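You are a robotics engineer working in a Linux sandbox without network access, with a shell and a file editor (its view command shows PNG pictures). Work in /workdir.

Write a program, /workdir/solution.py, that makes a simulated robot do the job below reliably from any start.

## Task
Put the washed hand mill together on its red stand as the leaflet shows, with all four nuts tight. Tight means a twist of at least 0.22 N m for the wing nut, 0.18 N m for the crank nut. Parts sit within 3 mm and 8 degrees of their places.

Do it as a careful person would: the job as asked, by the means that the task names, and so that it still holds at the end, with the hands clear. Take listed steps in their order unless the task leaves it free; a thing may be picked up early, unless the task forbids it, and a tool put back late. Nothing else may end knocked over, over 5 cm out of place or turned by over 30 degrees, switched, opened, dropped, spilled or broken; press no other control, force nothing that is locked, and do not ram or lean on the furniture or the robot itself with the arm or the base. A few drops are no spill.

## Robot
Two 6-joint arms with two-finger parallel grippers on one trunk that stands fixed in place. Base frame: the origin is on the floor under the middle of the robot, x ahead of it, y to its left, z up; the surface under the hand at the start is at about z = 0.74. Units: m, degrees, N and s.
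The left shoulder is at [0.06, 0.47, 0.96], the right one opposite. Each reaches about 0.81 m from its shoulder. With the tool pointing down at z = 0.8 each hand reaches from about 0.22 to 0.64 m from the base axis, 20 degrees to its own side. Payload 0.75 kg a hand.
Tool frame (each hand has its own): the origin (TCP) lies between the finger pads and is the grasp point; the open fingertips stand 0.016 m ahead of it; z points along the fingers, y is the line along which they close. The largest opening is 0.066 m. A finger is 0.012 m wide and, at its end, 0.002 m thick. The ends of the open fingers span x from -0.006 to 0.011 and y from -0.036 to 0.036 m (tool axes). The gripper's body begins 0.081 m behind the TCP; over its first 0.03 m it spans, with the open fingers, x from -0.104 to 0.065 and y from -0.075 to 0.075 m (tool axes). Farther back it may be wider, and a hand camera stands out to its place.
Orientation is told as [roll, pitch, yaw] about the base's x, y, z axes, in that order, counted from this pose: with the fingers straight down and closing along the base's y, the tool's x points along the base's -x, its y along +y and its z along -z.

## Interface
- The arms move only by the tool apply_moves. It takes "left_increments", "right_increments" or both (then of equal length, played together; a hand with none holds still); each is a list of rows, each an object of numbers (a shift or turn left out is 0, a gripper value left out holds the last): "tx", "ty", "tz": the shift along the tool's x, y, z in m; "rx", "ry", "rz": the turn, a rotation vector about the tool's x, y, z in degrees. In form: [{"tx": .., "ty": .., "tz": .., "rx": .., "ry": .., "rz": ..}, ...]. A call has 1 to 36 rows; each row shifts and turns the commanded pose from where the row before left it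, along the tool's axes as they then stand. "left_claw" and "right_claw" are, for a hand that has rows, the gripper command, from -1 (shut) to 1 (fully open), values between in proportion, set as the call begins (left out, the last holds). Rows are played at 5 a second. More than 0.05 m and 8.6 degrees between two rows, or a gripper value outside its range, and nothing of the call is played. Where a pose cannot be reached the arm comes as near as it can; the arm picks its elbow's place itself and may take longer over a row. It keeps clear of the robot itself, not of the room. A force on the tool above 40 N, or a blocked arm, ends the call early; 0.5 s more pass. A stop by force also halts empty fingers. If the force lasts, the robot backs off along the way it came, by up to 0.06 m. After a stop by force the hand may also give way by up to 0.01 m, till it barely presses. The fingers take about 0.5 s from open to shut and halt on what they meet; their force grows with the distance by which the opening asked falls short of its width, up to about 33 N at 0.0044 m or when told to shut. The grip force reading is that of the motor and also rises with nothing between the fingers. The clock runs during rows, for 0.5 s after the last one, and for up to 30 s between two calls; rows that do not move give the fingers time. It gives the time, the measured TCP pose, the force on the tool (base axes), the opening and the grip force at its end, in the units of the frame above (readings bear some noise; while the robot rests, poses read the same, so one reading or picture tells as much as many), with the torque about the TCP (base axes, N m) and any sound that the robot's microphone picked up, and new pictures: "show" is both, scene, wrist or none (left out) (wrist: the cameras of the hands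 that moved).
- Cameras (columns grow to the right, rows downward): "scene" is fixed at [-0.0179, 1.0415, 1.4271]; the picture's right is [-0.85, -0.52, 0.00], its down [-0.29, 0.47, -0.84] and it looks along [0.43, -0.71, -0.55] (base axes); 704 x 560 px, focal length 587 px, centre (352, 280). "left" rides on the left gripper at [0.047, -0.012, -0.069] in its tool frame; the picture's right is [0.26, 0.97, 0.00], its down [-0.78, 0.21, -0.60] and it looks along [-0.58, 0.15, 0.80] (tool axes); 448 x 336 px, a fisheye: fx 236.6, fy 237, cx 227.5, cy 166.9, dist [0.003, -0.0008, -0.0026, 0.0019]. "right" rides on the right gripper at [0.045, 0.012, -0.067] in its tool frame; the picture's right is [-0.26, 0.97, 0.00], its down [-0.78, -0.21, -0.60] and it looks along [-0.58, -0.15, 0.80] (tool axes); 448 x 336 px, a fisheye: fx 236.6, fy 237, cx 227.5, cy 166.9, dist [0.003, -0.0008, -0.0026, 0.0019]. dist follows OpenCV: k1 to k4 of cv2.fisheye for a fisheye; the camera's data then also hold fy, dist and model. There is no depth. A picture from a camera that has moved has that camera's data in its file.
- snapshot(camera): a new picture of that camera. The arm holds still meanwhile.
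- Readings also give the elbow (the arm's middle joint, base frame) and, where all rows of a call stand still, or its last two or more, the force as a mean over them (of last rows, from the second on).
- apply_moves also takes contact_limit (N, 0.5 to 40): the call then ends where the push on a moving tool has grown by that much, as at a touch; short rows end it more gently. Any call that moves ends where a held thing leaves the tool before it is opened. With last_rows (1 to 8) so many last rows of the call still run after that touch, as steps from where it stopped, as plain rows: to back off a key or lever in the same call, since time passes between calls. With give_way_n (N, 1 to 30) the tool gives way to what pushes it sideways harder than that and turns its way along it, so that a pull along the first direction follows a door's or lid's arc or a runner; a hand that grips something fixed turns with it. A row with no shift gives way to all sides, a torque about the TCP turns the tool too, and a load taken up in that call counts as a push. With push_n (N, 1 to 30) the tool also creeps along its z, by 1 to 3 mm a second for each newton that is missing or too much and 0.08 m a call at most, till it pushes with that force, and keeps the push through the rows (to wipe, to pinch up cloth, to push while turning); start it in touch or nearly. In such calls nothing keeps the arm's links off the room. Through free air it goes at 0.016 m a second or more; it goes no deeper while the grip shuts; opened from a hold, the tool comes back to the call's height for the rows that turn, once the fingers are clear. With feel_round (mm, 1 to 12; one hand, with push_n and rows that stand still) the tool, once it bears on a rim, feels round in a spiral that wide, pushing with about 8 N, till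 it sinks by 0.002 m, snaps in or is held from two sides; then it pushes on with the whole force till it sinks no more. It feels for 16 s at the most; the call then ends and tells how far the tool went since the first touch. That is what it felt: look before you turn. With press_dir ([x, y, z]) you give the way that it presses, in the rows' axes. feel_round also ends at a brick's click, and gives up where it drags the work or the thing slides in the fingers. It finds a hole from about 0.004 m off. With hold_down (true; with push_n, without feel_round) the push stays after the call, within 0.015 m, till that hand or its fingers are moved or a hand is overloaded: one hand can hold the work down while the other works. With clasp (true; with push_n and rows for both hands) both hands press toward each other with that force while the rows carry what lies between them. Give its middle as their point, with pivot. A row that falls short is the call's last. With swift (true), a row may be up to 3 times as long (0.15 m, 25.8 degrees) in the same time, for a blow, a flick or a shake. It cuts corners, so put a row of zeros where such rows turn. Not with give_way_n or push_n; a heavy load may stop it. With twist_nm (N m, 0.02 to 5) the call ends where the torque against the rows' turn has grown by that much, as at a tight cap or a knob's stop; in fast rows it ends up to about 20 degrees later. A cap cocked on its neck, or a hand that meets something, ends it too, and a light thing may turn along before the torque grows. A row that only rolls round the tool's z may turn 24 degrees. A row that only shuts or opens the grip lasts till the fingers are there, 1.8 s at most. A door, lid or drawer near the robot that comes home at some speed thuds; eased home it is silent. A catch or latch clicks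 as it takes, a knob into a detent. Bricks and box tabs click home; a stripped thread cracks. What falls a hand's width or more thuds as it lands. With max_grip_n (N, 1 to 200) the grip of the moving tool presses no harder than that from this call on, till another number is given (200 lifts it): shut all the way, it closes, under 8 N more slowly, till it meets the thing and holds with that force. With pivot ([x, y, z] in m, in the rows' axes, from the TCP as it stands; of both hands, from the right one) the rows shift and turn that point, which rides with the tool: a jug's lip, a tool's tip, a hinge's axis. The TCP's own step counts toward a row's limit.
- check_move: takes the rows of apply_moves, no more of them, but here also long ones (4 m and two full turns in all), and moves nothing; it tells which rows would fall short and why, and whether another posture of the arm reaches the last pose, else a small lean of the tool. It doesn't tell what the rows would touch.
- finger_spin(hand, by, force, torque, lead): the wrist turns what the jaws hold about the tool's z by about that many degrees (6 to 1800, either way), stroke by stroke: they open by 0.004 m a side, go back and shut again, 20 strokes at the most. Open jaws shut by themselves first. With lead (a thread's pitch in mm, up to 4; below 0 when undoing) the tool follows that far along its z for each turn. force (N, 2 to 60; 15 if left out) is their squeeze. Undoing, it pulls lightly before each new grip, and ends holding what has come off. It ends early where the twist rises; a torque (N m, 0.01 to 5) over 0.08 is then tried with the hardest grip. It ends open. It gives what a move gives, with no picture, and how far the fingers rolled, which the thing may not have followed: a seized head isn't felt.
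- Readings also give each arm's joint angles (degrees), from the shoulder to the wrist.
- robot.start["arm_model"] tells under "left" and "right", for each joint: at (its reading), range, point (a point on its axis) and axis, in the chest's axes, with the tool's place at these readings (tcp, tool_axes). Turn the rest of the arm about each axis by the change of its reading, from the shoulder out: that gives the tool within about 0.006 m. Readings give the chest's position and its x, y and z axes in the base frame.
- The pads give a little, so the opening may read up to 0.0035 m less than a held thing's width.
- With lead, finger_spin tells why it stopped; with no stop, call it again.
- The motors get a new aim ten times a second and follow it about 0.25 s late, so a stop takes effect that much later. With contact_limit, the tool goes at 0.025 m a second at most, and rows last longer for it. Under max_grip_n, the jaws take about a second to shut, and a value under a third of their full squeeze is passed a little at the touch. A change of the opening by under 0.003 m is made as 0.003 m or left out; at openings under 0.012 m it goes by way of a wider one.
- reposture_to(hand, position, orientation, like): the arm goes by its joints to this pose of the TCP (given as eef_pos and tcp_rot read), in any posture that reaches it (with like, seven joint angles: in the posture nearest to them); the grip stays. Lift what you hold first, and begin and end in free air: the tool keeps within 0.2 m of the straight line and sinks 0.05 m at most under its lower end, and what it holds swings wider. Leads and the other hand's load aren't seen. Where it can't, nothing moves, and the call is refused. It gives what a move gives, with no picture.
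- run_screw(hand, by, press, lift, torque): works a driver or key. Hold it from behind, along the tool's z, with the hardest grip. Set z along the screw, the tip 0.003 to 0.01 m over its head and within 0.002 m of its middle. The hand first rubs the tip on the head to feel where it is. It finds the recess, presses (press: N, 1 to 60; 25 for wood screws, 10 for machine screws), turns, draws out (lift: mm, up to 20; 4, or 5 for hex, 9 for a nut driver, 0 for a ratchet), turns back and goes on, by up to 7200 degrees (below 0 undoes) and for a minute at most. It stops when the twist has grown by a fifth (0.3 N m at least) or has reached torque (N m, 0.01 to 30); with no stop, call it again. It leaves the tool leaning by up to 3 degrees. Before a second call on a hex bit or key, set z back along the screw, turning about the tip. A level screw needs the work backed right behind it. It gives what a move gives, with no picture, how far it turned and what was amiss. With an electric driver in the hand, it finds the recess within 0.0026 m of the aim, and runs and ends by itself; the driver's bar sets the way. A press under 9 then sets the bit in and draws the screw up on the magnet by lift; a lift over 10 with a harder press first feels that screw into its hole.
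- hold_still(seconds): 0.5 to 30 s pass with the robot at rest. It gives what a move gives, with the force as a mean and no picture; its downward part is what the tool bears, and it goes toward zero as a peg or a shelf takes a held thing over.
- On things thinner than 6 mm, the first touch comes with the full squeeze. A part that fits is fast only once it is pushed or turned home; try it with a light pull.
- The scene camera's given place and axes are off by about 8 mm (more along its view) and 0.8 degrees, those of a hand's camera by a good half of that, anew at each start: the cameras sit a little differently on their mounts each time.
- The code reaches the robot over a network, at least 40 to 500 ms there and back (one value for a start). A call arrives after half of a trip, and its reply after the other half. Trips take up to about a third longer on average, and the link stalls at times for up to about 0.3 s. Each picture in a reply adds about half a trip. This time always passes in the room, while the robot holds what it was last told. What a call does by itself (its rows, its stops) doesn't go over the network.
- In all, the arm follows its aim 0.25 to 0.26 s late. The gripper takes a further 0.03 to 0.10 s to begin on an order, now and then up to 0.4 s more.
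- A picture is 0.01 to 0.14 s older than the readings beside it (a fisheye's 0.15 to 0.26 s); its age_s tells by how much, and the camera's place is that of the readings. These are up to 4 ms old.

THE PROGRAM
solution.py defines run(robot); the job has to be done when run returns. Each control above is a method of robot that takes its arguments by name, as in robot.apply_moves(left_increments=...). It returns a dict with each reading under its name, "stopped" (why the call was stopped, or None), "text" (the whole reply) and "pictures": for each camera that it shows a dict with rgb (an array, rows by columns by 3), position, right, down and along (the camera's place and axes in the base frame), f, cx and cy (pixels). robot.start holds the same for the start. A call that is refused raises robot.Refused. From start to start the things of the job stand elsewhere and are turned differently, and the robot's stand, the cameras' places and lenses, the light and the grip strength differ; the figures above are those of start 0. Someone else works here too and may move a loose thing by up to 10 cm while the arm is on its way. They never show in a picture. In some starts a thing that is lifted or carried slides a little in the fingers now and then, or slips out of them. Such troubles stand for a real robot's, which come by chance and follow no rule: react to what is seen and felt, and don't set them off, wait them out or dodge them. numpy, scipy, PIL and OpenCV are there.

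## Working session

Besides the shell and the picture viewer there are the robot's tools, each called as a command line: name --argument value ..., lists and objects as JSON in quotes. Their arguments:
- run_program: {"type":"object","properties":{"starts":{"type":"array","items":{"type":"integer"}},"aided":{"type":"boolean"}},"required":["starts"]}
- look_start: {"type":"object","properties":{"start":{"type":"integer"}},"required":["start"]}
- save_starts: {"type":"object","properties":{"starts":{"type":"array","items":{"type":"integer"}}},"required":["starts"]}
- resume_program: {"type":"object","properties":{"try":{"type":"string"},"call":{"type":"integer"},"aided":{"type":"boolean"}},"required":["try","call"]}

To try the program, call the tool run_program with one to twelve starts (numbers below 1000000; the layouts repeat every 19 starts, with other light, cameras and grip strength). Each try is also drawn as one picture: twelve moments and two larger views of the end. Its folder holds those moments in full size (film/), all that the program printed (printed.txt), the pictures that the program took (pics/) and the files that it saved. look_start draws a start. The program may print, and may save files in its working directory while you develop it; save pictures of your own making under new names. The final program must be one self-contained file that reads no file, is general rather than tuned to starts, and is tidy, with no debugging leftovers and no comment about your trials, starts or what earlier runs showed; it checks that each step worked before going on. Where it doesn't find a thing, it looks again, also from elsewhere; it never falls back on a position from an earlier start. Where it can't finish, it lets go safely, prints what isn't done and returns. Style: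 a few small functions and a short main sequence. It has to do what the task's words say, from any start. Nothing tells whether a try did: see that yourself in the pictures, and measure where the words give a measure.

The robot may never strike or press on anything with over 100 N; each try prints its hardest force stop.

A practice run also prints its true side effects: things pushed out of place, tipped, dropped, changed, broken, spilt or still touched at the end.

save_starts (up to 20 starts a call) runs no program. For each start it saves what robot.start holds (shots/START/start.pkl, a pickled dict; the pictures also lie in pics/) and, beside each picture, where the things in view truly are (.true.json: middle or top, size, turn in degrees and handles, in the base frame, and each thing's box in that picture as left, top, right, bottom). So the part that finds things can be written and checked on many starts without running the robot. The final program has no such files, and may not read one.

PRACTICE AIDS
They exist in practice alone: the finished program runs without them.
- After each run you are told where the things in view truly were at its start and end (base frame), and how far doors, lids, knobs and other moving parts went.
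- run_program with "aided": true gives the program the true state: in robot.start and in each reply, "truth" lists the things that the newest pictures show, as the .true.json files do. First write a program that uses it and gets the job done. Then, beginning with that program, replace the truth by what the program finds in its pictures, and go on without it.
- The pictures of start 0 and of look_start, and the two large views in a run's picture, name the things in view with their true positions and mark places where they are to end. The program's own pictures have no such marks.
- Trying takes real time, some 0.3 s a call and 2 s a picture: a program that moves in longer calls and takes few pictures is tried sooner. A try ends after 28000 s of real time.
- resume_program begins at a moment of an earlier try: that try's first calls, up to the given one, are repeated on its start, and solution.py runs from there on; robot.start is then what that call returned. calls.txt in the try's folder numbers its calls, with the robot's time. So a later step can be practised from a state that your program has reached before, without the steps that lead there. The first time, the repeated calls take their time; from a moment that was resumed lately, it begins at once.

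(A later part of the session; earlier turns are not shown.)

```bash
cd /workdir; ls; ls src dev tmp runs; wc -l src/*.py dev/*.py; cat solution.py
```

```text
dev
pics
runs
shots
solution.py
src
start0
tmp
dev:
__pycache__
arm1.py
base0.py
fitkin.py
geo.py
harness.py
kba.py
kba2.py
kin0.py
m1.py
mkpics.py
mock.py
rec.py
sfm.py
util.py

runs:
002_start1
003_start0
004_start10
005_start10
006_start0
006_start10
007_start1
007_start10
007_start2
007_start5
008_start0
008_start1
008_start2
008_start3
008_start4
008_start5
008_start6
008_start7
008_start8
008_start9
009_start10
009_start11
009_start12
009_start13
009_start14
009_start15
009_start16
009_start17
009_start18
010_start0
010_start1
011_start0

src:
a_geometry.py
b_arm.py
c_view.py
d_shape.py
e_models.py
f_fit.py
g_find.py
h_plan.py
i_bench.py

tmp:
a.png
b.png
c1.py
cal.py
col.pkl
col.py
d1.py
d2.py
d3.py
d4.py
d5.py
det0.pkl
det1.pkl
det10.pkl
det11.pkl
det12.pkl
det13.pkl
det14.pkl
det15.pkl
det16.pkl
det17.pkl
det18.pkl
det2.pkl
det3.pkl
det4.pkl
det5.pkl
det6.pkl
det7.pkl
det8.pkl
det9.pkl
e1.py
f1.py
f2.py
f3.py
f4.py
f5.py
f6.py
fine.txt
found0.pkl
found1.pkl
found10.pkl
found11.pkl
found12.pkl
found13.pkl
found14.pkl
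found15.pkl
found16.pkl
found17.pkl
found18.pkl
found2.pkl
found3.pkl
found4.pkl
found5.pkl
found6.pkl
found7.pkl
found8.pkl
found9.pkl
fr.py
g1.py
g2.py
g3.py
grip.pkl
leaf.png
log.pkl
m2.py
mos.py
noise.pkl
o1
o2
p1.py
sc0.png
sc1.png
sc2.png
sc3.png
sc4.png
shots0.png
v1.py
woods.pkl
   78 src/a_geometry.py
  147 src/b_arm.py
  167 src/c_view.py
  108 src/d_shape.py
   49 src/e_models.py
   71 src/f_fit.py
  175 src/g_find.py
  159 src/h_plan.py
  120 src/i_bench.py
   58 dev/arm1.py
   31 dev/base0.py
   63 dev/fitkin.py
   91 dev/geo.py
   38 dev/harness.py
   80 dev/kba.py
   36 dev/kba2.py
   18 dev/kin0.py
   19 dev/m1.py
    7 dev/mkpics.py
   19 dev/mock.py
   54 dev/rec.py
   95 dev/sfm.py
   46 dev/util.py
 1729 total
exec(open('/workdir/dev/harness.py').read())
def first(b,name): return next(t for t in b.things if t.name==name and t not in b.mill)
def fitin(b,name,seat,yaws,entry,mouth,drop):
    th=first(b,name); grip=GRIPS[name]; b.measure(th)
    G=[(shift(z=d*MM)@seat@turn(y*DEG),d/15) for y in yaws for d in range(0,drop+1,2)]; goals=np.array([g for g,c in G]); gc=np.array([c for g,c in G])
    P=[plan_transfer(a,th,grip,goals,gc,(entry+10)*MM,b.things,b.leaflet) for a in b.arms]; k=int(P[1][0]<P[0][0]); c,hold,gap,goal=P[k]; arm=b.arms[k]
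    say(name,arm.side,c,slant(goal@hold)/DEG,gap); b.take(arm,th,grip,hold,gap); say('gap',arm.gap,arm.reply[arm.side+'_grip_force'])
    at=lambda h:shift(z=seat[2,3]+h*MM-goal[2,3])@goal
    b.travel(arm,at(entry+10)@arm.hold)
    for attempt in range(5):
        arm.settle(at(mouth+5)@arm.hold,1.5*MM,2*MM,inv(arm.hold)[:3,3])
        v,s=b.see_load(arm,grip,spread(0.5,0.3,0.3,1,2,1))
        mv,s=fit(b.mill,[v],seat,spread(1,1,0.3,0.1,0.1,0.2),[th]); 
        arm.settle(mv@at(mouth+3)@arm.hold,0.5*MM,1.5*MM,inv(arm.hold)[:3,3])
        arm.glide(mv@at(mouth-7)@arm.hold,3*MM,free=False)
        e=((arm.tool()@inv(arm.hold))[:3,3]-(mv@at(mouth-7))[:3,3])/MM; say('probe',e,arm.reply[arm.side+'_force'])
        if e[2]<4: break
    arm.glide(mv@goal@arm.hold,free=False); say('down',((arm.tool()@inv(arm.hold))[:3,3]-(mv@goal)[:3,3])/MM,arm.reply[arm.side+'_force'])
    th.pose=shift(z=seat[2,3]-goal[2,3])@goal; b.let_go(arm,grip,40*MM); b.mill.append(th)
    V=b.peek(th.centre,th.shape.radius,3,arm); adjust(th,V,spread(2,2,2,1,1,3),b.near(th)); say('placed',six(between(seat,th.pose))); checkpoint(b,name); return th
def run(robot):
    b=dev_bench(robot,dog=1500)
    try:
        st=b.mill[0]; V=b.peek(st.centre,0.08,3); adjust(st,V,spread(2,2,0.3,0.1,0.1,1),b.near(st))
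        bush=fitin(b,'bush',st.pose@shift(z=32*MM),range(0,360,15),18,18,6)
        sh=fitin(b,'shaft',shift(*bush.pose[:2,3],st.pose[2,3]+34*MM)@turn(heading(st.pose)),range(30,390,60),26,26,0)
    finally: flush_shots()
```

```bash
cd /workdir; cat src/a_geometry.py src/b_arm.py
```

```text
"""Assembles the hand mill on its stand.

The arms first calibrate themselves on the grain of the table. Every part is then found and measured by
fitting the edges of its model to the hand cameras' pictures: on the table, in the fingers and in its place.
Poses are 4 x 4 matrices in the base frame, in metres; the models are drawn in millimetres.
"""
import itertools
from functools import cached_property

import cv2
import numpy as np
from numpy.linalg import inv, norm
from scipy.spatial.transform import Rotation

TABLE = 0.74
MM = 0.001
DEG = np.pi / 180
UP = np.array([0.0, 0.0, 1.0])


class Trouble(Exception):
    """A step did not work as planned."""


# ---------------------------------------------------------------- poses

def shift(x=0.0, y=0.0, z=0.0):
    pose = np.eye(4)
    pose[:3, 3] = x, y, z
    return pose


def turn(angle, axis=2):
    """A turn about the x, y or z axis, or one for each of many angles."""
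    i, j = (axis + 1) % 3, (axis + 2) % 3
    pose = np.zeros(np.shape(angle) + (4, 4))
    pose[..., axis, axis] = pose[..., 3, 3] = 1
    pose[..., i, i] = pose[..., j, j] = np.cos(angle)
    pose[..., j, i] = np.sin(angle)
    pose[..., i, j] = -pose[..., j, i]
    return pose


def motion(step):
    """The pose of a shift and a rotation vector."""
    pose = shift(*step[:3])
    pose[:3, :3] = cv2.Rodrigues(np.array(step[3:], float))[0]
    return pose


def between(start, end):
    """The shift and rotation vector from one pose to another, in the axes of the first."""
    step = inv(start) @ end
    return np.r_[step[:3, 3], Rotation.from_matrix(step[:3, :3]).as_rotvec()]


def carry(pose, points):
    return np.asarray(points) @ pose[:3, :3].T + pose[:3, 3]


def heading(pose):
    return np.arctan2(pose[1, 0], pose[0, 0])


def lean(pose):
    return np.arccos(np.clip(pose[2, 2], -1, 1))


def wrap(angle, period=2 * np.pi):
    return (angle + period / 2) % period - period / 2


def distance(a, b):
    return norm(a[:3, 3] - b[:3, 3])


def unit(vectors):
    return vectors / (norm(vectors, axis=-1, keepdims=True) + 1e-15)


# ---------------------------------------------------------------- arms

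ELBOW, FOREARM, HAND = (0.05955, 0.0, 0.3), 0.3, 0.1997
LIMITS = np.radians([(-100, -60, 21, -110, 14, -170), (100, 66, 165, 110, 121, 170)])
SLACK = np.radians([0.1, 0.7, 0.45, 0.25, 0.3, 0.2])
SAG = np.radians([0.0, 0.45, 0.35, 0.0, -0.6, 0.0])
ERROR_SPREAD = np.r_[[1.5 * DEG] * 6, [8 * MM] * 3, [0.5 * DEG] * 3, [2 * MM] * 3, [0.3 * DEG] * 2]
OPENING = 66 * MM


def chain(q):
    """The tool's pose in the shoulder's frame, for one set of joint angles or for many."""
    a = np.moveaxis(q, -1, 0)
    return (turn(a[0]) @ turn(a[1], 1) @ shift(*ELBOW) @ turn(a[2], 1) @ shift(z=FOREARM)
            @ turn(a[3]) @ turn(a[4], 1) @ turn(a[5]) @ shift(z=HAND))


def unchain(pose):
    """The joint angles for tool poses in the shoulder's frame; not numbers where a pose is too far."""
    x, y, z = np.moveaxis(pose[..., :3, 3] - HAND * pose[..., :3, 2], -1, 0)
    upper, crook, pan = norm(ELBOW), np.arctan2(ELBOW[0], ELBOW[2]), np.arctan2(y, x)
    with np.errstate(invalid='ignore'):
        bend = np.arccos((x * x + y * y + z * z - upper ** 2 - FOREARM ** 2) / (2 * upper * FOREARM))
    pitch = np.arctan2(np.hypot(x, y), z) - np.arctan2(FOREARM * np.sin(bend), upper + FOREARM * np.cos(bend))
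    wrist = turn(-pitch - bend, 1) @ turn(-pan) @ pose
    return np.stack([pan, pitch - crook, bend + crook, np.arctan2(wrist[..., 1, 2], wrist[..., 0, 2]),
                     np.arccos(np.clip(wrist[..., 2, 2], -1, 1)),
                     np.arctan2(wrist[..., 2, 1], -wrist[..., 2, 0])], -1)


def reachable(q):
    return np.all((q > LIMITS[0]) & (q < LIMITS[1]), axis=-1)


def picture_pose(picture):
    pose = shift(*picture['position'])
    pose[:3, :3] = Rotation.from_matrix(np.c_[picture['right'], picture['down'], picture['along']]).as_matrix()
    return pose


class Arm:
    """One arm. `error` holds what calibration finds: joint offsets, the camera's mount, the shoulder's place.
    `lead` holds how far each joint's order must run ahead of it, downward and upward, to overcome friction."""

    def __init__(self, robot, side):
        self.robot, self.side = robot, side
        self.outward = 1 if side == 'left' else -1
        self.shoulder = shift(0.06, 0.47 * self.outward, 0.96)
        self.error = np.zeros(len(ERROR_SPREAD))
        self.load = self.hold = None
        self.lead = np.array([-SAG - SLACK, -SAG + SLACK])
        self.read(robot.start)
        self.order = self.q - SAG
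        self.mount = inv(self.shoulder @ chain(self.q)) @ picture_pose(robot.start['pictures'][side])

    def read(self, reply):
        pose = shift(*reply[self.side + '_eef_pos'])
        pose[:3, :3] = Rotation.from_euler('xyz', reply[self.side + '_tcp_rot'], degrees=True).as_matrix()
        angles = np.delete(np.radians(reply[self.side + '_joint angles']), 2)
        angles[[0, 3, 5]] *= -self.outward
        self.q = self.blend(angles, pose @ turn(np.pi, 1))
        self.gap = reply[self.side + '_finger_gap']
        self.reply = reply

    def blend(self, q, pose):
        """The joint angles that agree best with both the angles and the tool pose as read."""
        here, weight = chain(q), np.array([3, 3, 3, 1, 1, 1])
        slope = np.array([between(here, there) for there in chain(q + 1e-5 * np.eye(6))]) * weight / 1e-5
        miss = between(self.shoulder @ here, pose) * weight
        return q + np.linalg.solve(slope @ slope.T + np.eye(6), slope @ miss)

    def base(self, error):
        return self.shoulder @ motion(np.r_[error[12:], 0])

    def tool(self, q=None):
        """Where the tool truly is."""
        return self.base(self.error) @ chain((self.q if q is None else q) + self.error[:6])

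    def camera(self, q, error):
        return self.base(error) @ chain(q + error[:6]) @ self.mount @ motion(error[6:12])

    def joints(self, pose):
        return unchain(inv(self.base(self.error)) @ pose) - self.error[:6]

    def bearing(self, point):
        return np.arctan2(point[1] - self.shoulder[1, 3], point[0] - self.shoulder[0, 3])

    def call(self, orders, rest=0, claw=None, **options):
        """Plays joint orders as rows, then some rows at rest."""
        poses = chain(np.array([self.order, *orders]))
        steps = [between(a, b) / np.repeat([1, DEG], 3) for a, b in zip(poses, poses[1:])] + [np.zeros(6)] * rest
        rows = [dict(zip(('tx', 'ty', 'tz', 'rx', 'ry', 'rz'), step.tolist())) for step in steps]
        if claw is not None:
            options[self.side + '_claw'] = float(claw)
        self.order = orders[-1] if len(orders) else self.order
        for first in range(0, len(rows), 36):
            wanted = {k: v for k, v in options.items() if k != 'show' or first + 36 >= len(rows)}
            self.read(self.robot.apply_moves(**{self.side + '_increments': rows[first:first + 36]}, **wanted))
            if self.reply['stopped'] or 'out of reach' in self.reply['text']:
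                self.order = self.q.copy()
                raise Trouble(f"the {self.side} arm was stopped ({self.reply['stopped'] or 'out of reach'})")

    def follow(self, path, pace=40 * MM, rest=1, free=True, **options):
        """Goes through joint postures, with at most `pace` a row. In free air it learns the leads."""
        orders, last, order, side = [], self.q, self.order, np.zeros(6)
        for q in path:
            side = np.where(abs(q - last) > 0.03 * DEG, np.sign(q - last), side)
            aim = q + self.lead.mean(0) + side * (self.lead[1] - self.lead[0]) / 2
            probe = chain(np.linspace(order, aim, 9))
            steps = np.array([between(a, b) for a, b in zip(probe, probe[1:])]) * 8
            rows = max(norm(steps[:, :3], axis=1).max() / pace, norm(steps[:, 3:], axis=1).max() / (8 * DEG))
            orders += list(np.linspace(order, aim, int(rows) + 2)[1:])
            last, order = q, aim
        far = abs(last - self.q).max() > 8 * DEG
        self.call(orders, rest, **options)
        if free:
            miss = (last - self.q) * abs(side)
            self.lead += np.array([far | (side < 0), far | (side > 0)]) * miss * (1.0 if far else 0.7)
            slack = np.clip((self.lead[1] - self.lead[0]) / 2, 0.3 * SLACK, 2.5 * SLACK)
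            self.lead = self.lead.mean(0) + np.array([-slack, slack])

    def glide(self, pose, pace=6 * MM, **options):
        """Goes to a pose along a straight line."""
        here = self.tool()
        step = between(here, pose)
        count = int(max(norm(step[:3]) / (10 * MM), norm(step[3:]) / (6 * DEG))) + 1
        path = self.joints(np.array([here @ motion(step * (k + 1) / count) for k in range(count)]))
        if not reachable(path).all():
            raise Trouble(f'the {self.side} arm cannot reach that far')
        self.follow(path, pace, **options)

    def settle(self, pose, level, upright, point=np.zeros(3), tries=6):
        """Goes to a pose until a point that rides with the tool is within these distances of its place."""
        for _ in range(tries):
            miss = carry(self.tool(), point) - carry(pose, point)
            if norm(miss[:2]) < level and abs(miss[2]) < upright:
                return
            self.glide(pose)

    def open(self, gap, **options):
        self.call([], 2, claw=min(2 * gap / OPENING - 1, 1), **options)

    def look(self):
        self.call([], 1, show='wrist')
        return View(self)
```

```bash
cd /workdir; cat src/c_view.py src/d_shape.py src/e_models.py src/f_fit.py
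```

```text
# ---------------------------------------------------------------- pictures and calibration

class View:
    """The newest picture of an arm's fisheye camera."""

    def __init__(self, arm):
        picture = arm.reply['pictures'][arm.side]
        self.arm, self.gap, self.rgb = arm, arm.gap, np.ascontiguousarray(picture['rgb'][..., :3], np.uint8)
        self.focal = np.array([picture['f'], picture['fy']])
        self.centre = np.array([picture['cx'], picture['cy']])
        self.bend = np.r_[np.array(picture['dist'])[::-1], 1]
        self.q = arm.blend(arm.q, picture_pose(picture) @ inv(arm.mount))
        self.pose = arm.camera(self.q, arm.error)

    @property
    def eye(self):
        return self.pose[:3, 3]

    @property
    def fingers(self):
        return fingers(self.arm.tool(self.q), self.gap)

    @cached_property
    def gradients(self):
        smooth = cv2.GaussianBlur(self.rgb.astype(np.float32), (0, 0), 0.6)
        return [cv2.Scharr(smooth, -1, *axis).astype(np.int16) for axis in ((1, 0), (0, 1))]

    @cached_property
    def colours(self):
        """The picture's colours against the table's, and a last channel that is 0 where the fingers are."""
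        rows, columns = np.indices(self.rgb.shape[:2])
        clear = (np.hypot(columns - self.centre[0], rows - self.centre[1]) < 1.05 * self.focal[0]).astype(np.uint8)
        for finger in self.fingers:
            cv2.fillConvexPoly(clear, cv2.convexHull(self.project(finger.skin).astype(np.int32)), 0)
        colours = chroma(self.rgb) - self.arm.wood
        colours[(self.rgb[..., 0] > 240) & (colours[..., 1] > -0.17)] = 0
        return np.dstack([colours, cv2.erode(clear, np.ones((7, 7), np.uint8))])

    def shows(self, points, blockers=()):
        """Which points lie within the picture with nothing in front of them."""
        pixels = self.project(points)
        shown = np.all((pixels > 4) & (pixels < np.array(self.rgb.shape[1::-1]) - 5), axis=-1)
        shown &= norm(pixels - self.centre, axis=-1) < 1.05 * self.focal[0]
        for thing in blockers:
            shown[shown] = ~thing.hides(self.eye, points[shown])
        return shown

    def project(self, points):
        local = (points - self.eye) @ self.pose[:3, :3]
        aside = np.hypot(local[..., 0], local[..., 1]) + 1e-12
        angle = np.minimum(np.arctan2(aside, local[..., 2]), 1.4)
        scale = angle * np.polyval(self.bend, angle * angle) / aside
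        return self.centre + self.focal * local[..., :2] * scale[..., None]

    def sample(self, image, pixels, outside=0):
        """The image's values at these pixels."""
        spots = pixels.reshape(-1, pixels.shape[-2], 2).astype(np.float32)
        values = cv2.remap(image, spots, None, cv2.INTER_LINEAR, borderValue=[outside] * 4)
        return values.reshape(pixels.shape[:-1] + image.shape[2:])


def chroma(rgb):
    """Logarithms of red over green, of green over blue and of the brightness."""
    level = np.log(cv2.GaussianBlur(rgb.astype(np.float32), (0, 0), 0.8) + 6)
    return np.dstack([level[..., 0] - level[..., 1], level[..., 1] - level[..., 2], level.mean(2)])


def wood_colour(views):
    colours = np.vstack([chroma(view.rgb)[:170:4, ::4].reshape(-1, 3) for view in views])
    red = np.concatenate([view.rgb[:170:4, ::4, 0].ravel() for view in views])
    wooden = (colours[:, 2] > 4.3) & (colours[:, 1] > 0.2) & (colours[:, 1] < 0.6)
    unclipped = wooden & (red <= max(np.percentile(red[wooden], 25), 230))
    return np.array([*np.median(colours[unclipped, :2], axis=0), np.median(colours[wooden, 2])])


def grain_map(view):
    """The table's grain as seen from above in 1 mm cells: the map, where it is valid, and its first cell."""
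    colour = chroma(view.rgb) - view.arm.wood
    bare = (abs(colour[..., 0]) < 0.12) & (abs(colour[..., 1]) < 0.2) & (colour[..., 2] > -0.9)
    bare = cv2.erode(bare.astype(np.uint8), np.ones((5, 5), np.uint8)).astype(np.float32)
    first = np.round(view.eye[:2] / MM).astype(int) - 300
    points = np.dstack([*((np.mgrid[:600, :600] + first[:, None, None]) * MM), np.full((600, 600), TABLE)])
    pixels = view.project(points)
    valid = view.sample(bare, pixels) > 0.99
    valid &= norm(points - view.eye, axis=2) ** 2 / (view.eye[2] - TABLE) < 2.8 * MM * view.focal[0]
    weight = valid.astype(np.float32)
    grey = view.sample(np.log(view.rgb[..., 1:].mean(2, dtype=np.float32) + 8), pixels) * weight
    fine, broad = [cv2.GaussianBlur(grey, (0, 0), s) / (cv2.GaussianBlur(weight, (0, 0), s) + 1e-4) for s in (1, 6)]
    return ((fine - broad) * weight).astype(np.float16), cv2.blur(weight, (41, 41)) > 0.88, first


def match_grain(one, other, radius, half=20):
    """Patches of grain found in both maps: their two places and how sharply they are fixed."""
    cells = np.argwhere(one[1][::24, ::24]) * 24
    theirs = cells + one[2] - other[2]
    inside = (np.minimum(cells - half, theirs - half - radius).min(1) >= 0)
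    inside &= np.maximum(cells + half, theirs + half + radius).max(1) < 600
    for (i, j), (k, m) in zip(cells[inside], theirs[inside]):
        if not other[1][k, m]:
            continue
        patch = one[0][i - half:i + half + 1, j - half:j + half + 1]
        area = other[0][k - half - radius:k + half + radius + 1, m - half - radius:m + half + radius + 1]
        score = cv2.matchTemplate(area.astype(np.float32), patch.astype(np.float32), cv2.TM_CCOEFF_NORMED)
        y, x = np.unravel_index(score.argmax(), score.shape)
        if score[y, x] < 0.7 or min(y, x) < 1 or max(y, x) >= 2 * radius:
            continue
        s = score[y - 1:y + 2, x - 1:x + 2]
        skew = (s[0, 2] + s[2, 0] - s[0, 0] - s[2, 2]) / 4
        curve = np.array([[2 * s[1, 1] - s[0, 1] - s[2, 1], skew], [skew, 2 * s[1, 1] - s[1, 0] - s[1, 2]]])
        sharp, axes = np.linalg.eigh(curve)
        if sharp[0] > 1e-4:
            fine = np.clip(np.linalg.solve(curve, [s[2, 1] - s[0, 1], s[1, 2] - s[1, 0]]) / 2, -1, 1)
            there = other[2] + (k + y - radius, m + x - radius) + fine
            yield (one[2] + (i, j)) * MM, there * MM, (axes * np.sqrt(sharp / 0.1)).T


def grain_ties(views, radius):
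    """For pairs of overlapping views: the rays of the second to shared patches, and matrices that turn the
    first one's lines of sight to these patches into misses, in units of their accuracy."""
    maps = [grain_map(view) for view in views]
    areas = [set(map(tuple, (np.argwhere(m[1][::20, ::20]) * 20 + m[2]) // 20)) for m in maps]
    ties = []
    for i, view in enumerate(views):
        partners = sorted(set(range(len(views))) - {i}, key=lambda j: -len(areas[i] & areas[j]))
        for j in partners[:4] + [j for j in partners[4:] if views[j].arm is not view.arm][:2]:
            found = list(match_grain(maps[i], maps[j], radius))
            if found:
                mine, theirs, sharp = map(np.array, zip(*found))
                mine, theirs = [np.c_[p, np.full(len(p), TABLE)] - v.eye for p, v in ((mine, view), (theirs, views[j]))]
                flatten = np.dstack([np.tile(np.eye(2), (len(mine), 1, 1)), -mine[:, :2] / mine[:, 2:]])
                gauge = sharp @ flatten @ view.pose[:3, :3] * norm(mine, axis=1)[:, None, None] / (0.3 * MM)
                ties.append((np.full(len(mine), i), np.full(len(mine), j), theirs @ views[j].pose[:3, :3], gauge))
    if not ties:
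        raise Trouble("the table's grain cannot be made out")
    return [np.concatenate(column) for column in zip(*ties)]


def calibrate(arms, views, radii=(45, 30, 10, 5)):
    """Finds the arms' errors that make the table's grain agree between all views."""
    def misses(errors):
        errors = dict(zip(arms, errors.reshape(len(arms), -1)))
        poses = np.array([view.arm.camera(view.q, errors[view.arm]) for view in views])
        a, b = poses[first], poses[second]
        sight = np.einsum('nij,nj->ni', b[:, :3, :3], rays)
        points = b[:, :3, 3] + sight * (TABLE - b[:, 2:3, 3]) / sight[:, 2:]
        return np.einsum('nij,nj->ni', gauge, unit(np.einsum('nji,nj->ni', a[:, :3, :3], points - a[:, :3, 3])))

    for arm in arms:
        arm.wood = wood_colour([view for view in views if view.arm is arm])
    errors = np.concatenate([arm.error for arm in arms])
    prior = np.tile(ERROR_SPREAD, len(arms)) ** -2
    for radius in radii:
        first, second, rays, gauge = grain_ties(views, radius)
        miss = misses(errors)
        slope = np.array([(misses(errors + step) - miss).ravel() for step in 1e-6 * np.eye(len(errors))]) / 1e-6
        for scale in np.geomspace(2 * radius, 1.2, 20):
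            size = (miss ** 2).sum(1) / scale ** 2
            weighted = slope * np.repeat(1 / (1 + size) / (1 + size / 9), 2) / max(1, scale / 3) ** 2
            errors = errors - np.linalg.solve(weighted @ slope.T + np.diag(prior), weighted @ miss.ravel() + prior * errors)
            miss = misses(errors)
        for arm, error in zip(arms, errors.reshape(len(arms), -1)):
            arm.error = error
        for view in views:
            view.pose = view.arm.camera(view.q, view.arm.error)
    return np.median(norm(miss, axis=1))


# ---------------------------------------------------------------- shapes

def lathe(*profile, at=(0, 0), count=36):
    """A solid of rings (radius, z). A third number makes a ring a hexagon, with that radius to its flats."""
    angle = np.arange(count) * 2 * np.pi / count
    radii = [r / np.cos(angle % (60 * DEG) - 30 * DEG) if hexagon else r for r, _, *hexagon in profile]
    return np.array([np.c_[at[0] + r * np.cos(angle), at[1] + r * np.sin(angle), np.full(count, ring[1])]
                     for r, ring in zip(radii, profile)])


def loft(sections):
    """A solid through convex sections, closed at both ends."""
    sections = np.array(sections, float)
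    ends = np.broadcast_to(sections.mean(1, keepdims=True), sections.shape)
    return np.concatenate([ends[:1], sections, ends[-1:]])


def slab(outline, half):
    return loft([[(x, y, z) for x, z in outline] for y in (-half, half)])


def box(x0, x1, half, z0, z1):
    return slab([(x0, z0), (x1, z0), (x1, z1), (x0, z1)], half)


def around(solid, *degrees):
    return [carry(turn(angle * DEG), solid) for angle in degrees]


def fractions(count):
    return (np.arange(count) + 0.5) / count


class Shape:
    """Solids as triangles, as samples of their edges and as points all over their skin."""

    def __init__(self, *solids, step=2 * MM):
        quads, edges = [], []
        for a in solids:
            b = np.roll(a, -1, 1)
            c, d = np.roll(b, -1, 0), np.roll(a, -1, 0)
            normal = np.cross(c - a, d - b)
            outward = np.sign((normal * a).sum())
            normal = unit(normal) * outward
            quads.append(np.stack([a, b, c, d][::int(outward)], 2).reshape(-1, 4, 3) * MM)
            edges += [np.stack([a * MM, end * MM, normal, np.roll(normal, 1, axis)], 2).reshape(-1, 4, 3)
                      for axis, end in enumerate((b, d))]
        quads, edges = np.concatenate(quads), np.concatenate(edges)
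        self.triangles = np.concatenate([quads[:, :3], quads[:, [0, 2, 3]]])
        self.skin = np.vstack([self.sprinkle(*quad, 0.8 * step) for quad in quads])
        self.centre = np.average(self.triangles.sum(1) / 4, 0, np.linalg.det(self.triangles))
        self.radius = norm(self.skin - self.centre, axis=1).max()
        start, end, left, right = edges.transpose(1, 0, 2)
        length, bend = norm(end - start, axis=1), (left * right).sum(1)
        real = (bend < 0.9999) & (length > 0.2 * MM) & (norm(left, axis=1) * norm(right, axis=1) > 0.5)
        counts = np.maximum(np.round(length / step), 1).astype(int) * real
        which = np.repeat(np.arange(len(edges)), counts)
        self.points = start[which] + np.concatenate([fractions(n) for n in counts if n])[:, None] * (end - start)[which]
        self.tangents, self.sides, self.sharp = unit(end - start)[which], edges[which, 2:], bend[which] < 0.8
        self.weights = np.minimum(length[which] / counts[which] / step, 1)

    @staticmethod
    def sprinkle(a, b, c, d, step):
        u = fractions(int(np.ceil(max(norm(b - a), norm(c - d)) / step)))[:, None, None]
        v = fractions(int(np.ceil(max(norm(d - a), norm(c - b)) / step)))[:, None]
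        return ((a + u * (b - a)) * (1 - v) + (d + u * (c - d)) * v).reshape(-1, 3)

    def hides(self, eye, points):
        """Which of the points it hides from an eye; all in its own frame."""
        sight, hidden = points - eye, np.zeros(len(points), bool)
        along = np.clip(sight @ (self.centre - eye) / (sight * sight).sum(1), 0, 1)
        near = np.flatnonzero(norm(eye + along[:, None] * sight - self.centre, axis=1) < self.radius)
        if len(near):
            corners = self.triangles - eye
            duals = np.cross(np.roll(corners, -1, 1), np.roll(corners, -2, 1))
            volume = (duals[:, 0] * corners[:, 0]).sum(1)
            duals = (duals[volume < -1e-13] / volume[volume < -1e-13, None, None]).transpose(1, 0, 2)
            for some in np.array_split(near, len(near) // 200 + 1):
                shares = duals.astype(np.float32) @ sight[some].T.astype(np.float32)
                behind = shares.sum(0) > 1 + 0.5 * MM / norm(sight[some], axis=1)
                hidden[some] = ((shares.min(0) > 0.001) & behind).any(0)
        return hidden

    def outline(self, eye):
        """The edge samples on its silhouette and on creases that face the eye."""
        facing = ((eye - self.points)[:, None] * self.sides).sum(2) > 0
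        return np.flatnonzero((facing[:, 0] != facing[:, 1]) | (self.sharp & facing[:, 0]))


class Thing:
    """A model at a pose."""

    def __init__(self, name, pose):
        self.name, self.shape, self.pose = name, SHAPES[name], pose

    @property
    def centre(self):
        return carry(self.pose, self.shape.centre)

    @property
    def skin(self):
        return carry(self.pose, self.shape.skin)

    def hides(self, eye, points):
        back = inv(self.pose)
        return self.shape.hides(carry(back, eye), carry(back, points))


# ---------------------------------------------------------------- the mill and the gripper

POST = 82
WING = [(7.4, 1.7), (17.8, 9), (19.3, 19.5), (17.2, 22), (11.1, 22), (6.7, 10.5)]
CHUTE = slab([(-100, 28), (-52, 47), (-52, 61), (-100, 42.5)], 1)
FINGER = loft([[(x0, y0, z), (x1, y0, z), (x1, y1, z), (x0, y1, z)] for x0, x1, y0, y1, z in [
    (-3, 8, 0, 2, 16), (-24, 28, 2, 22, -42), (-24, 28, 2.5, 26, -52), (-16, 20, 3, 28, -57), (-16, 20, 3, 30, -75)]])
SHAPES = {
    'finger': Shape(FINGER, step=4 * MM),
    'thumb': Shape(FINGER * (1, -1, 1), step=4 * MM),
    'stand': Shape(lathe((13, 0), (102, 0), (102, 8), (64, 8), (64, 44), (51.5, 44), (51.5, 50), (13, 50), count=72),
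                   *around(lathe((0, 8), (11.5, 8), (11.5, 60), (4, 60), (4, 114), (0, 114), at=(POST, 0), count=18),
                           0, 120, 240),
                   *around(lathe((0, 8), (6.2, 8), (6.2, 13), (0, 13), at=(86, 0), count=12), 60, 150, 210, 300),
                   slab([(-100, 28), (-52, 47), (-52, 49), (-100, 30)], 16.5), CHUTE + (0, 17.5, 0), CHUTE - (0, 17.5, 0)),
    'block': Shape(box(-23, 77, 22, 0, 30), lathe((13, 29), (13.1, 29), (13.1, 30.1), (13, 30.1), at=(52, 0)),
                   box(-44.3, -23, 11, 0, 3), box(77, 98.3, 11, 0, 3)),
    'bush': Shape(lathe((7.45, 0), (11.7, 0), (11.7, 18), (17, 18), (17, 28), (7.45, 28))),
    'shaft': Shape(lathe((0, 0), (6.4, 0), (6.4, 26), (14, 26), (14, 29), (7.5, 29, 6), (7.5, 139, 6), (4.7, 139, 6),
                         (4.7, 151, 6), (4, 151), (4, 163), (0, 163))),
    'sweeper': Shape(lathe((8.7, 11, 6), (16, 11), (16, 23), (8.7, 23, 6)),
                     *around(box(20, 49, 2, 0, 16), 30, 150, 270), *around(box(15, 21, 2, 12, 15.9), 30, 150, 270)),
    'round plate': Shape(lathe((8.9, 0, 6), (48, 0), (48, 7.3), (15.6, 7.3), (15.6, 18), (8.9, 18, 6), count=48)),
    'auger': Shape(lathe((8.5, 0, 6), (15, 0), (15, 40), (8.5, 40, 6))),
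    'guard': Shape(loft(around(np.array([(54, 0, 0), (58, 0, 0), (58, 0, 40), (54, 0, 40)]), *np.linspace(-157, 157, 48)))),
    'spacer': Shape(lathe((5.1, 0), (9, 0), (9, 26), (5.1, 26))),
    'eared plate': Shape(lathe((24, 0), (50, 0), (50, 7), (29, 7), (29, 19), (24, 19), count=48),
                         *around(lathe((5.3, 0), (12, 0), (12, 7), (5.3, 7), at=(POST, 0), count=24), 0, 120, 240),
                         *around(box(48, 73, 7.7, 0, 7), 0, 120, 240)),
    'buffer': Shape(lathe((4.95, 0), (11, 0), (11, 9), (4.95, 9))),
    'wing nut': Shape(lathe((4.2, 0), (8.4, 0), (8.4, 11.5), (4.2, 11.5), count=24),
                      *around(slab(WING, 1.5), 0, 180), step=1.5 * MM),
    'hopper': Shape(lathe((30, 0), (33, 0), (33, 12), (56, 70), (53, 70), (30, 12), count=48)),
    'crank': Shape(lathe((5.8, 0, 6), (13, 0), (13, 13.5), (5.8, 13.5, 6)), box(11, 96, 6.7, 0, 5.5),
                   lathe((0, 5.5), (6, 5.5), (12.7, 37), (8, 58), (0, 60), at=(89.5, 0), count=24)),
    'crank nut': Shape(lathe((4.1, 0), (10.6, 0), (10.6, 6.4), (15.7, 6.4), (15.7, 18), (4.1, 18))),
}
RED, BRASS, IRON, STEEL = (0.7, 0.0, -0.8), (0.14, 0.65, -0.6), (-0.14, -0.3, -0.5), (-0.14, -0.28, -0.1)
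COLOURS = {'stand': RED, 'block': STEEL, 'shaft': (-0.03, -0.05, -0.6), 'hopper': RED, 'eared plate': IRON,
           'round plate': IRON, 'guard': BRASS, 'crank': RED, 'sweeper': (-0.5, 0.1, -0.6), 'crank nut': (-0.6, -0.8, -0.3),
           'auger': STEEL, 'bush': BRASS, 'spacer': BRASS, 'buffer': (-0.06, -0.17, -1.1), 'wing nut': STEEL}
PERIODS = {'stand': 360, 'block': 360, 'shaft': 60, 'eared plate': 120, 'round plate': 60, 'guard': 360,
           'crank': 360, 'sweeper': 120, 'auger': 60, 'wing nut': 180}


def fingers(tool, gap):
    return [Thing('finger', tool @ shift(y=gap / 2)), Thing('thumb', tool @ shift(y=-gap / 2))]


# ---------------------------------------------------------------- fitting models to pictures

def spread(x, y, z, rx, ry, rz):
    """How far a pose may be off, given in millimetres and degrees."""
    return np.array([x * MM, y * MM, z * MM, rx * DEG, ry * DEG, rz * DEG])


def visible_edges(things, view, others):
    """Points on the things' edges that a view shows, their directions and their weights."""
    samples = []
    for thing in things:
        some = thing.shape.outline(carry(inv(thing.pose), view.eye))
        samples.append(np.c_[carry(thing.pose, thing.shape.points[some]),
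                             thing.shape.tangents[some] @ thing.pose[:3, :3].T, thing.shape.weights[some]])
    samples = np.vstack(samples)
    samples = samples[view.shows(samples[:, :3], [*view.fingers, *things, *others])]
    return samples[:, :3], samples[:, 3:6], samples[:, 6]


def edge_peaks(view, pixels, normals, reach):
    """Along each normal: the distances at which the picture has an edge across it, and how clear each is."""
    steps = np.arange(-reach, reach + 0.1, 0.5)
    gx, gy = [view.sample(g, pixels[:, None] + steps[:, None] * normals[:, None]) / 32 for g in view.gradients]
    nx, ny = normals.T[..., None, None]
    strength = np.maximum(norm(gx * nx + gy * ny, axis=2) - 0.7 * norm(gx * ny - gy * nx, axis=2), 0)
    a, b, c = strength[:, :-2], strength[:, 1:-1], strength[:, 2:]
    peak = (b > a) & (b >= c)
    offsets = steps[1:-1] + peak * 0.25 * (a - c) / np.minimum(a - 2 * b + c, -1e-6)
    return offsets, peak * b * b / (b * b + 36) * np.sqrt(np.minimum(b, 40) / 20)


def edge_rows(view, points, tangents, frame, reach):
    """How the edges move across themselves in the picture as `frame` moves, and the peaks near them."""
    pixels = view.project(points)
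    normals = unit(view.project(points + 0.1 * MM * tangents) - pixels)[:, ::-1] * (1, -1)
    push = ((view.project(points + 1e-5 * frame[:3, :3].T[:, None]) - pixels) * normals).sum(2).T / 1e-5
    return np.c_[push, np.cross(carry(inv(frame), points), push)], *edge_peaks(view, pixels, normals, reach)


def fit(things, views, frame, leeway, others=(), reach=6):
    """The motion of things as one, with `leeway` in the axes of `frame`, that lays their edges on those in the
    pictures, and the share of their edges that the pictures then bear out."""
    seen = [(view, *visible_edges(things, view, others)) for view in views]
    seen = [entry for entry in seen if len(entry[1]) > 5]
    if not seen:
        return np.eye(4), 0.0
    weights, state = np.concatenate([entry[3] for entry in seen]), np.zeros(6)
    for blurs in np.geomspace(reach / 2, 0.6, 12).reshape(3, 4):
        move = frame @ motion(state) @ inv(frame)
        rows = [edge_rows(view, carry(move, points), tangents @ move[:3, :3].T, move @ frame, round(2 * blurs[0]) + 1)
                for view, points, tangents, _ in seen]
        slope, offsets, clear = map(np.concatenate, zip(*rows))
        step = np.zeros(6)
        for blur in np.repeat(blurs, 2):
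            pull = clear * np.exp(-0.5 * ((offsets - (slope @ step)[:, None]) / blur) ** 2)
            total = pull.sum(1)
            trust = weights * total / (total + 0.15)
            aim = (pull * offsets).sum(1) / (total + 1e-9)
            step = np.linalg.solve(slope.T * trust @ slope + np.diag(leeway ** -2),
                                   slope.T @ (trust * aim) - state / leeway ** 2)
        state = between(np.eye(4), motion(state) @ motion(step))
    return frame @ motion(state) @ inv(frame), trust.sum() / weights.sum()


def adjust(thing, views, leeway, others=(), reach=6):
    """Fits one thing, with `leeway` about its middle and in the base's axes."""
    move, support = fit([thing], views, shift(*thing.centre), leeway, others, reach)
    thing.pose = move @ thing.pose
    return support
```

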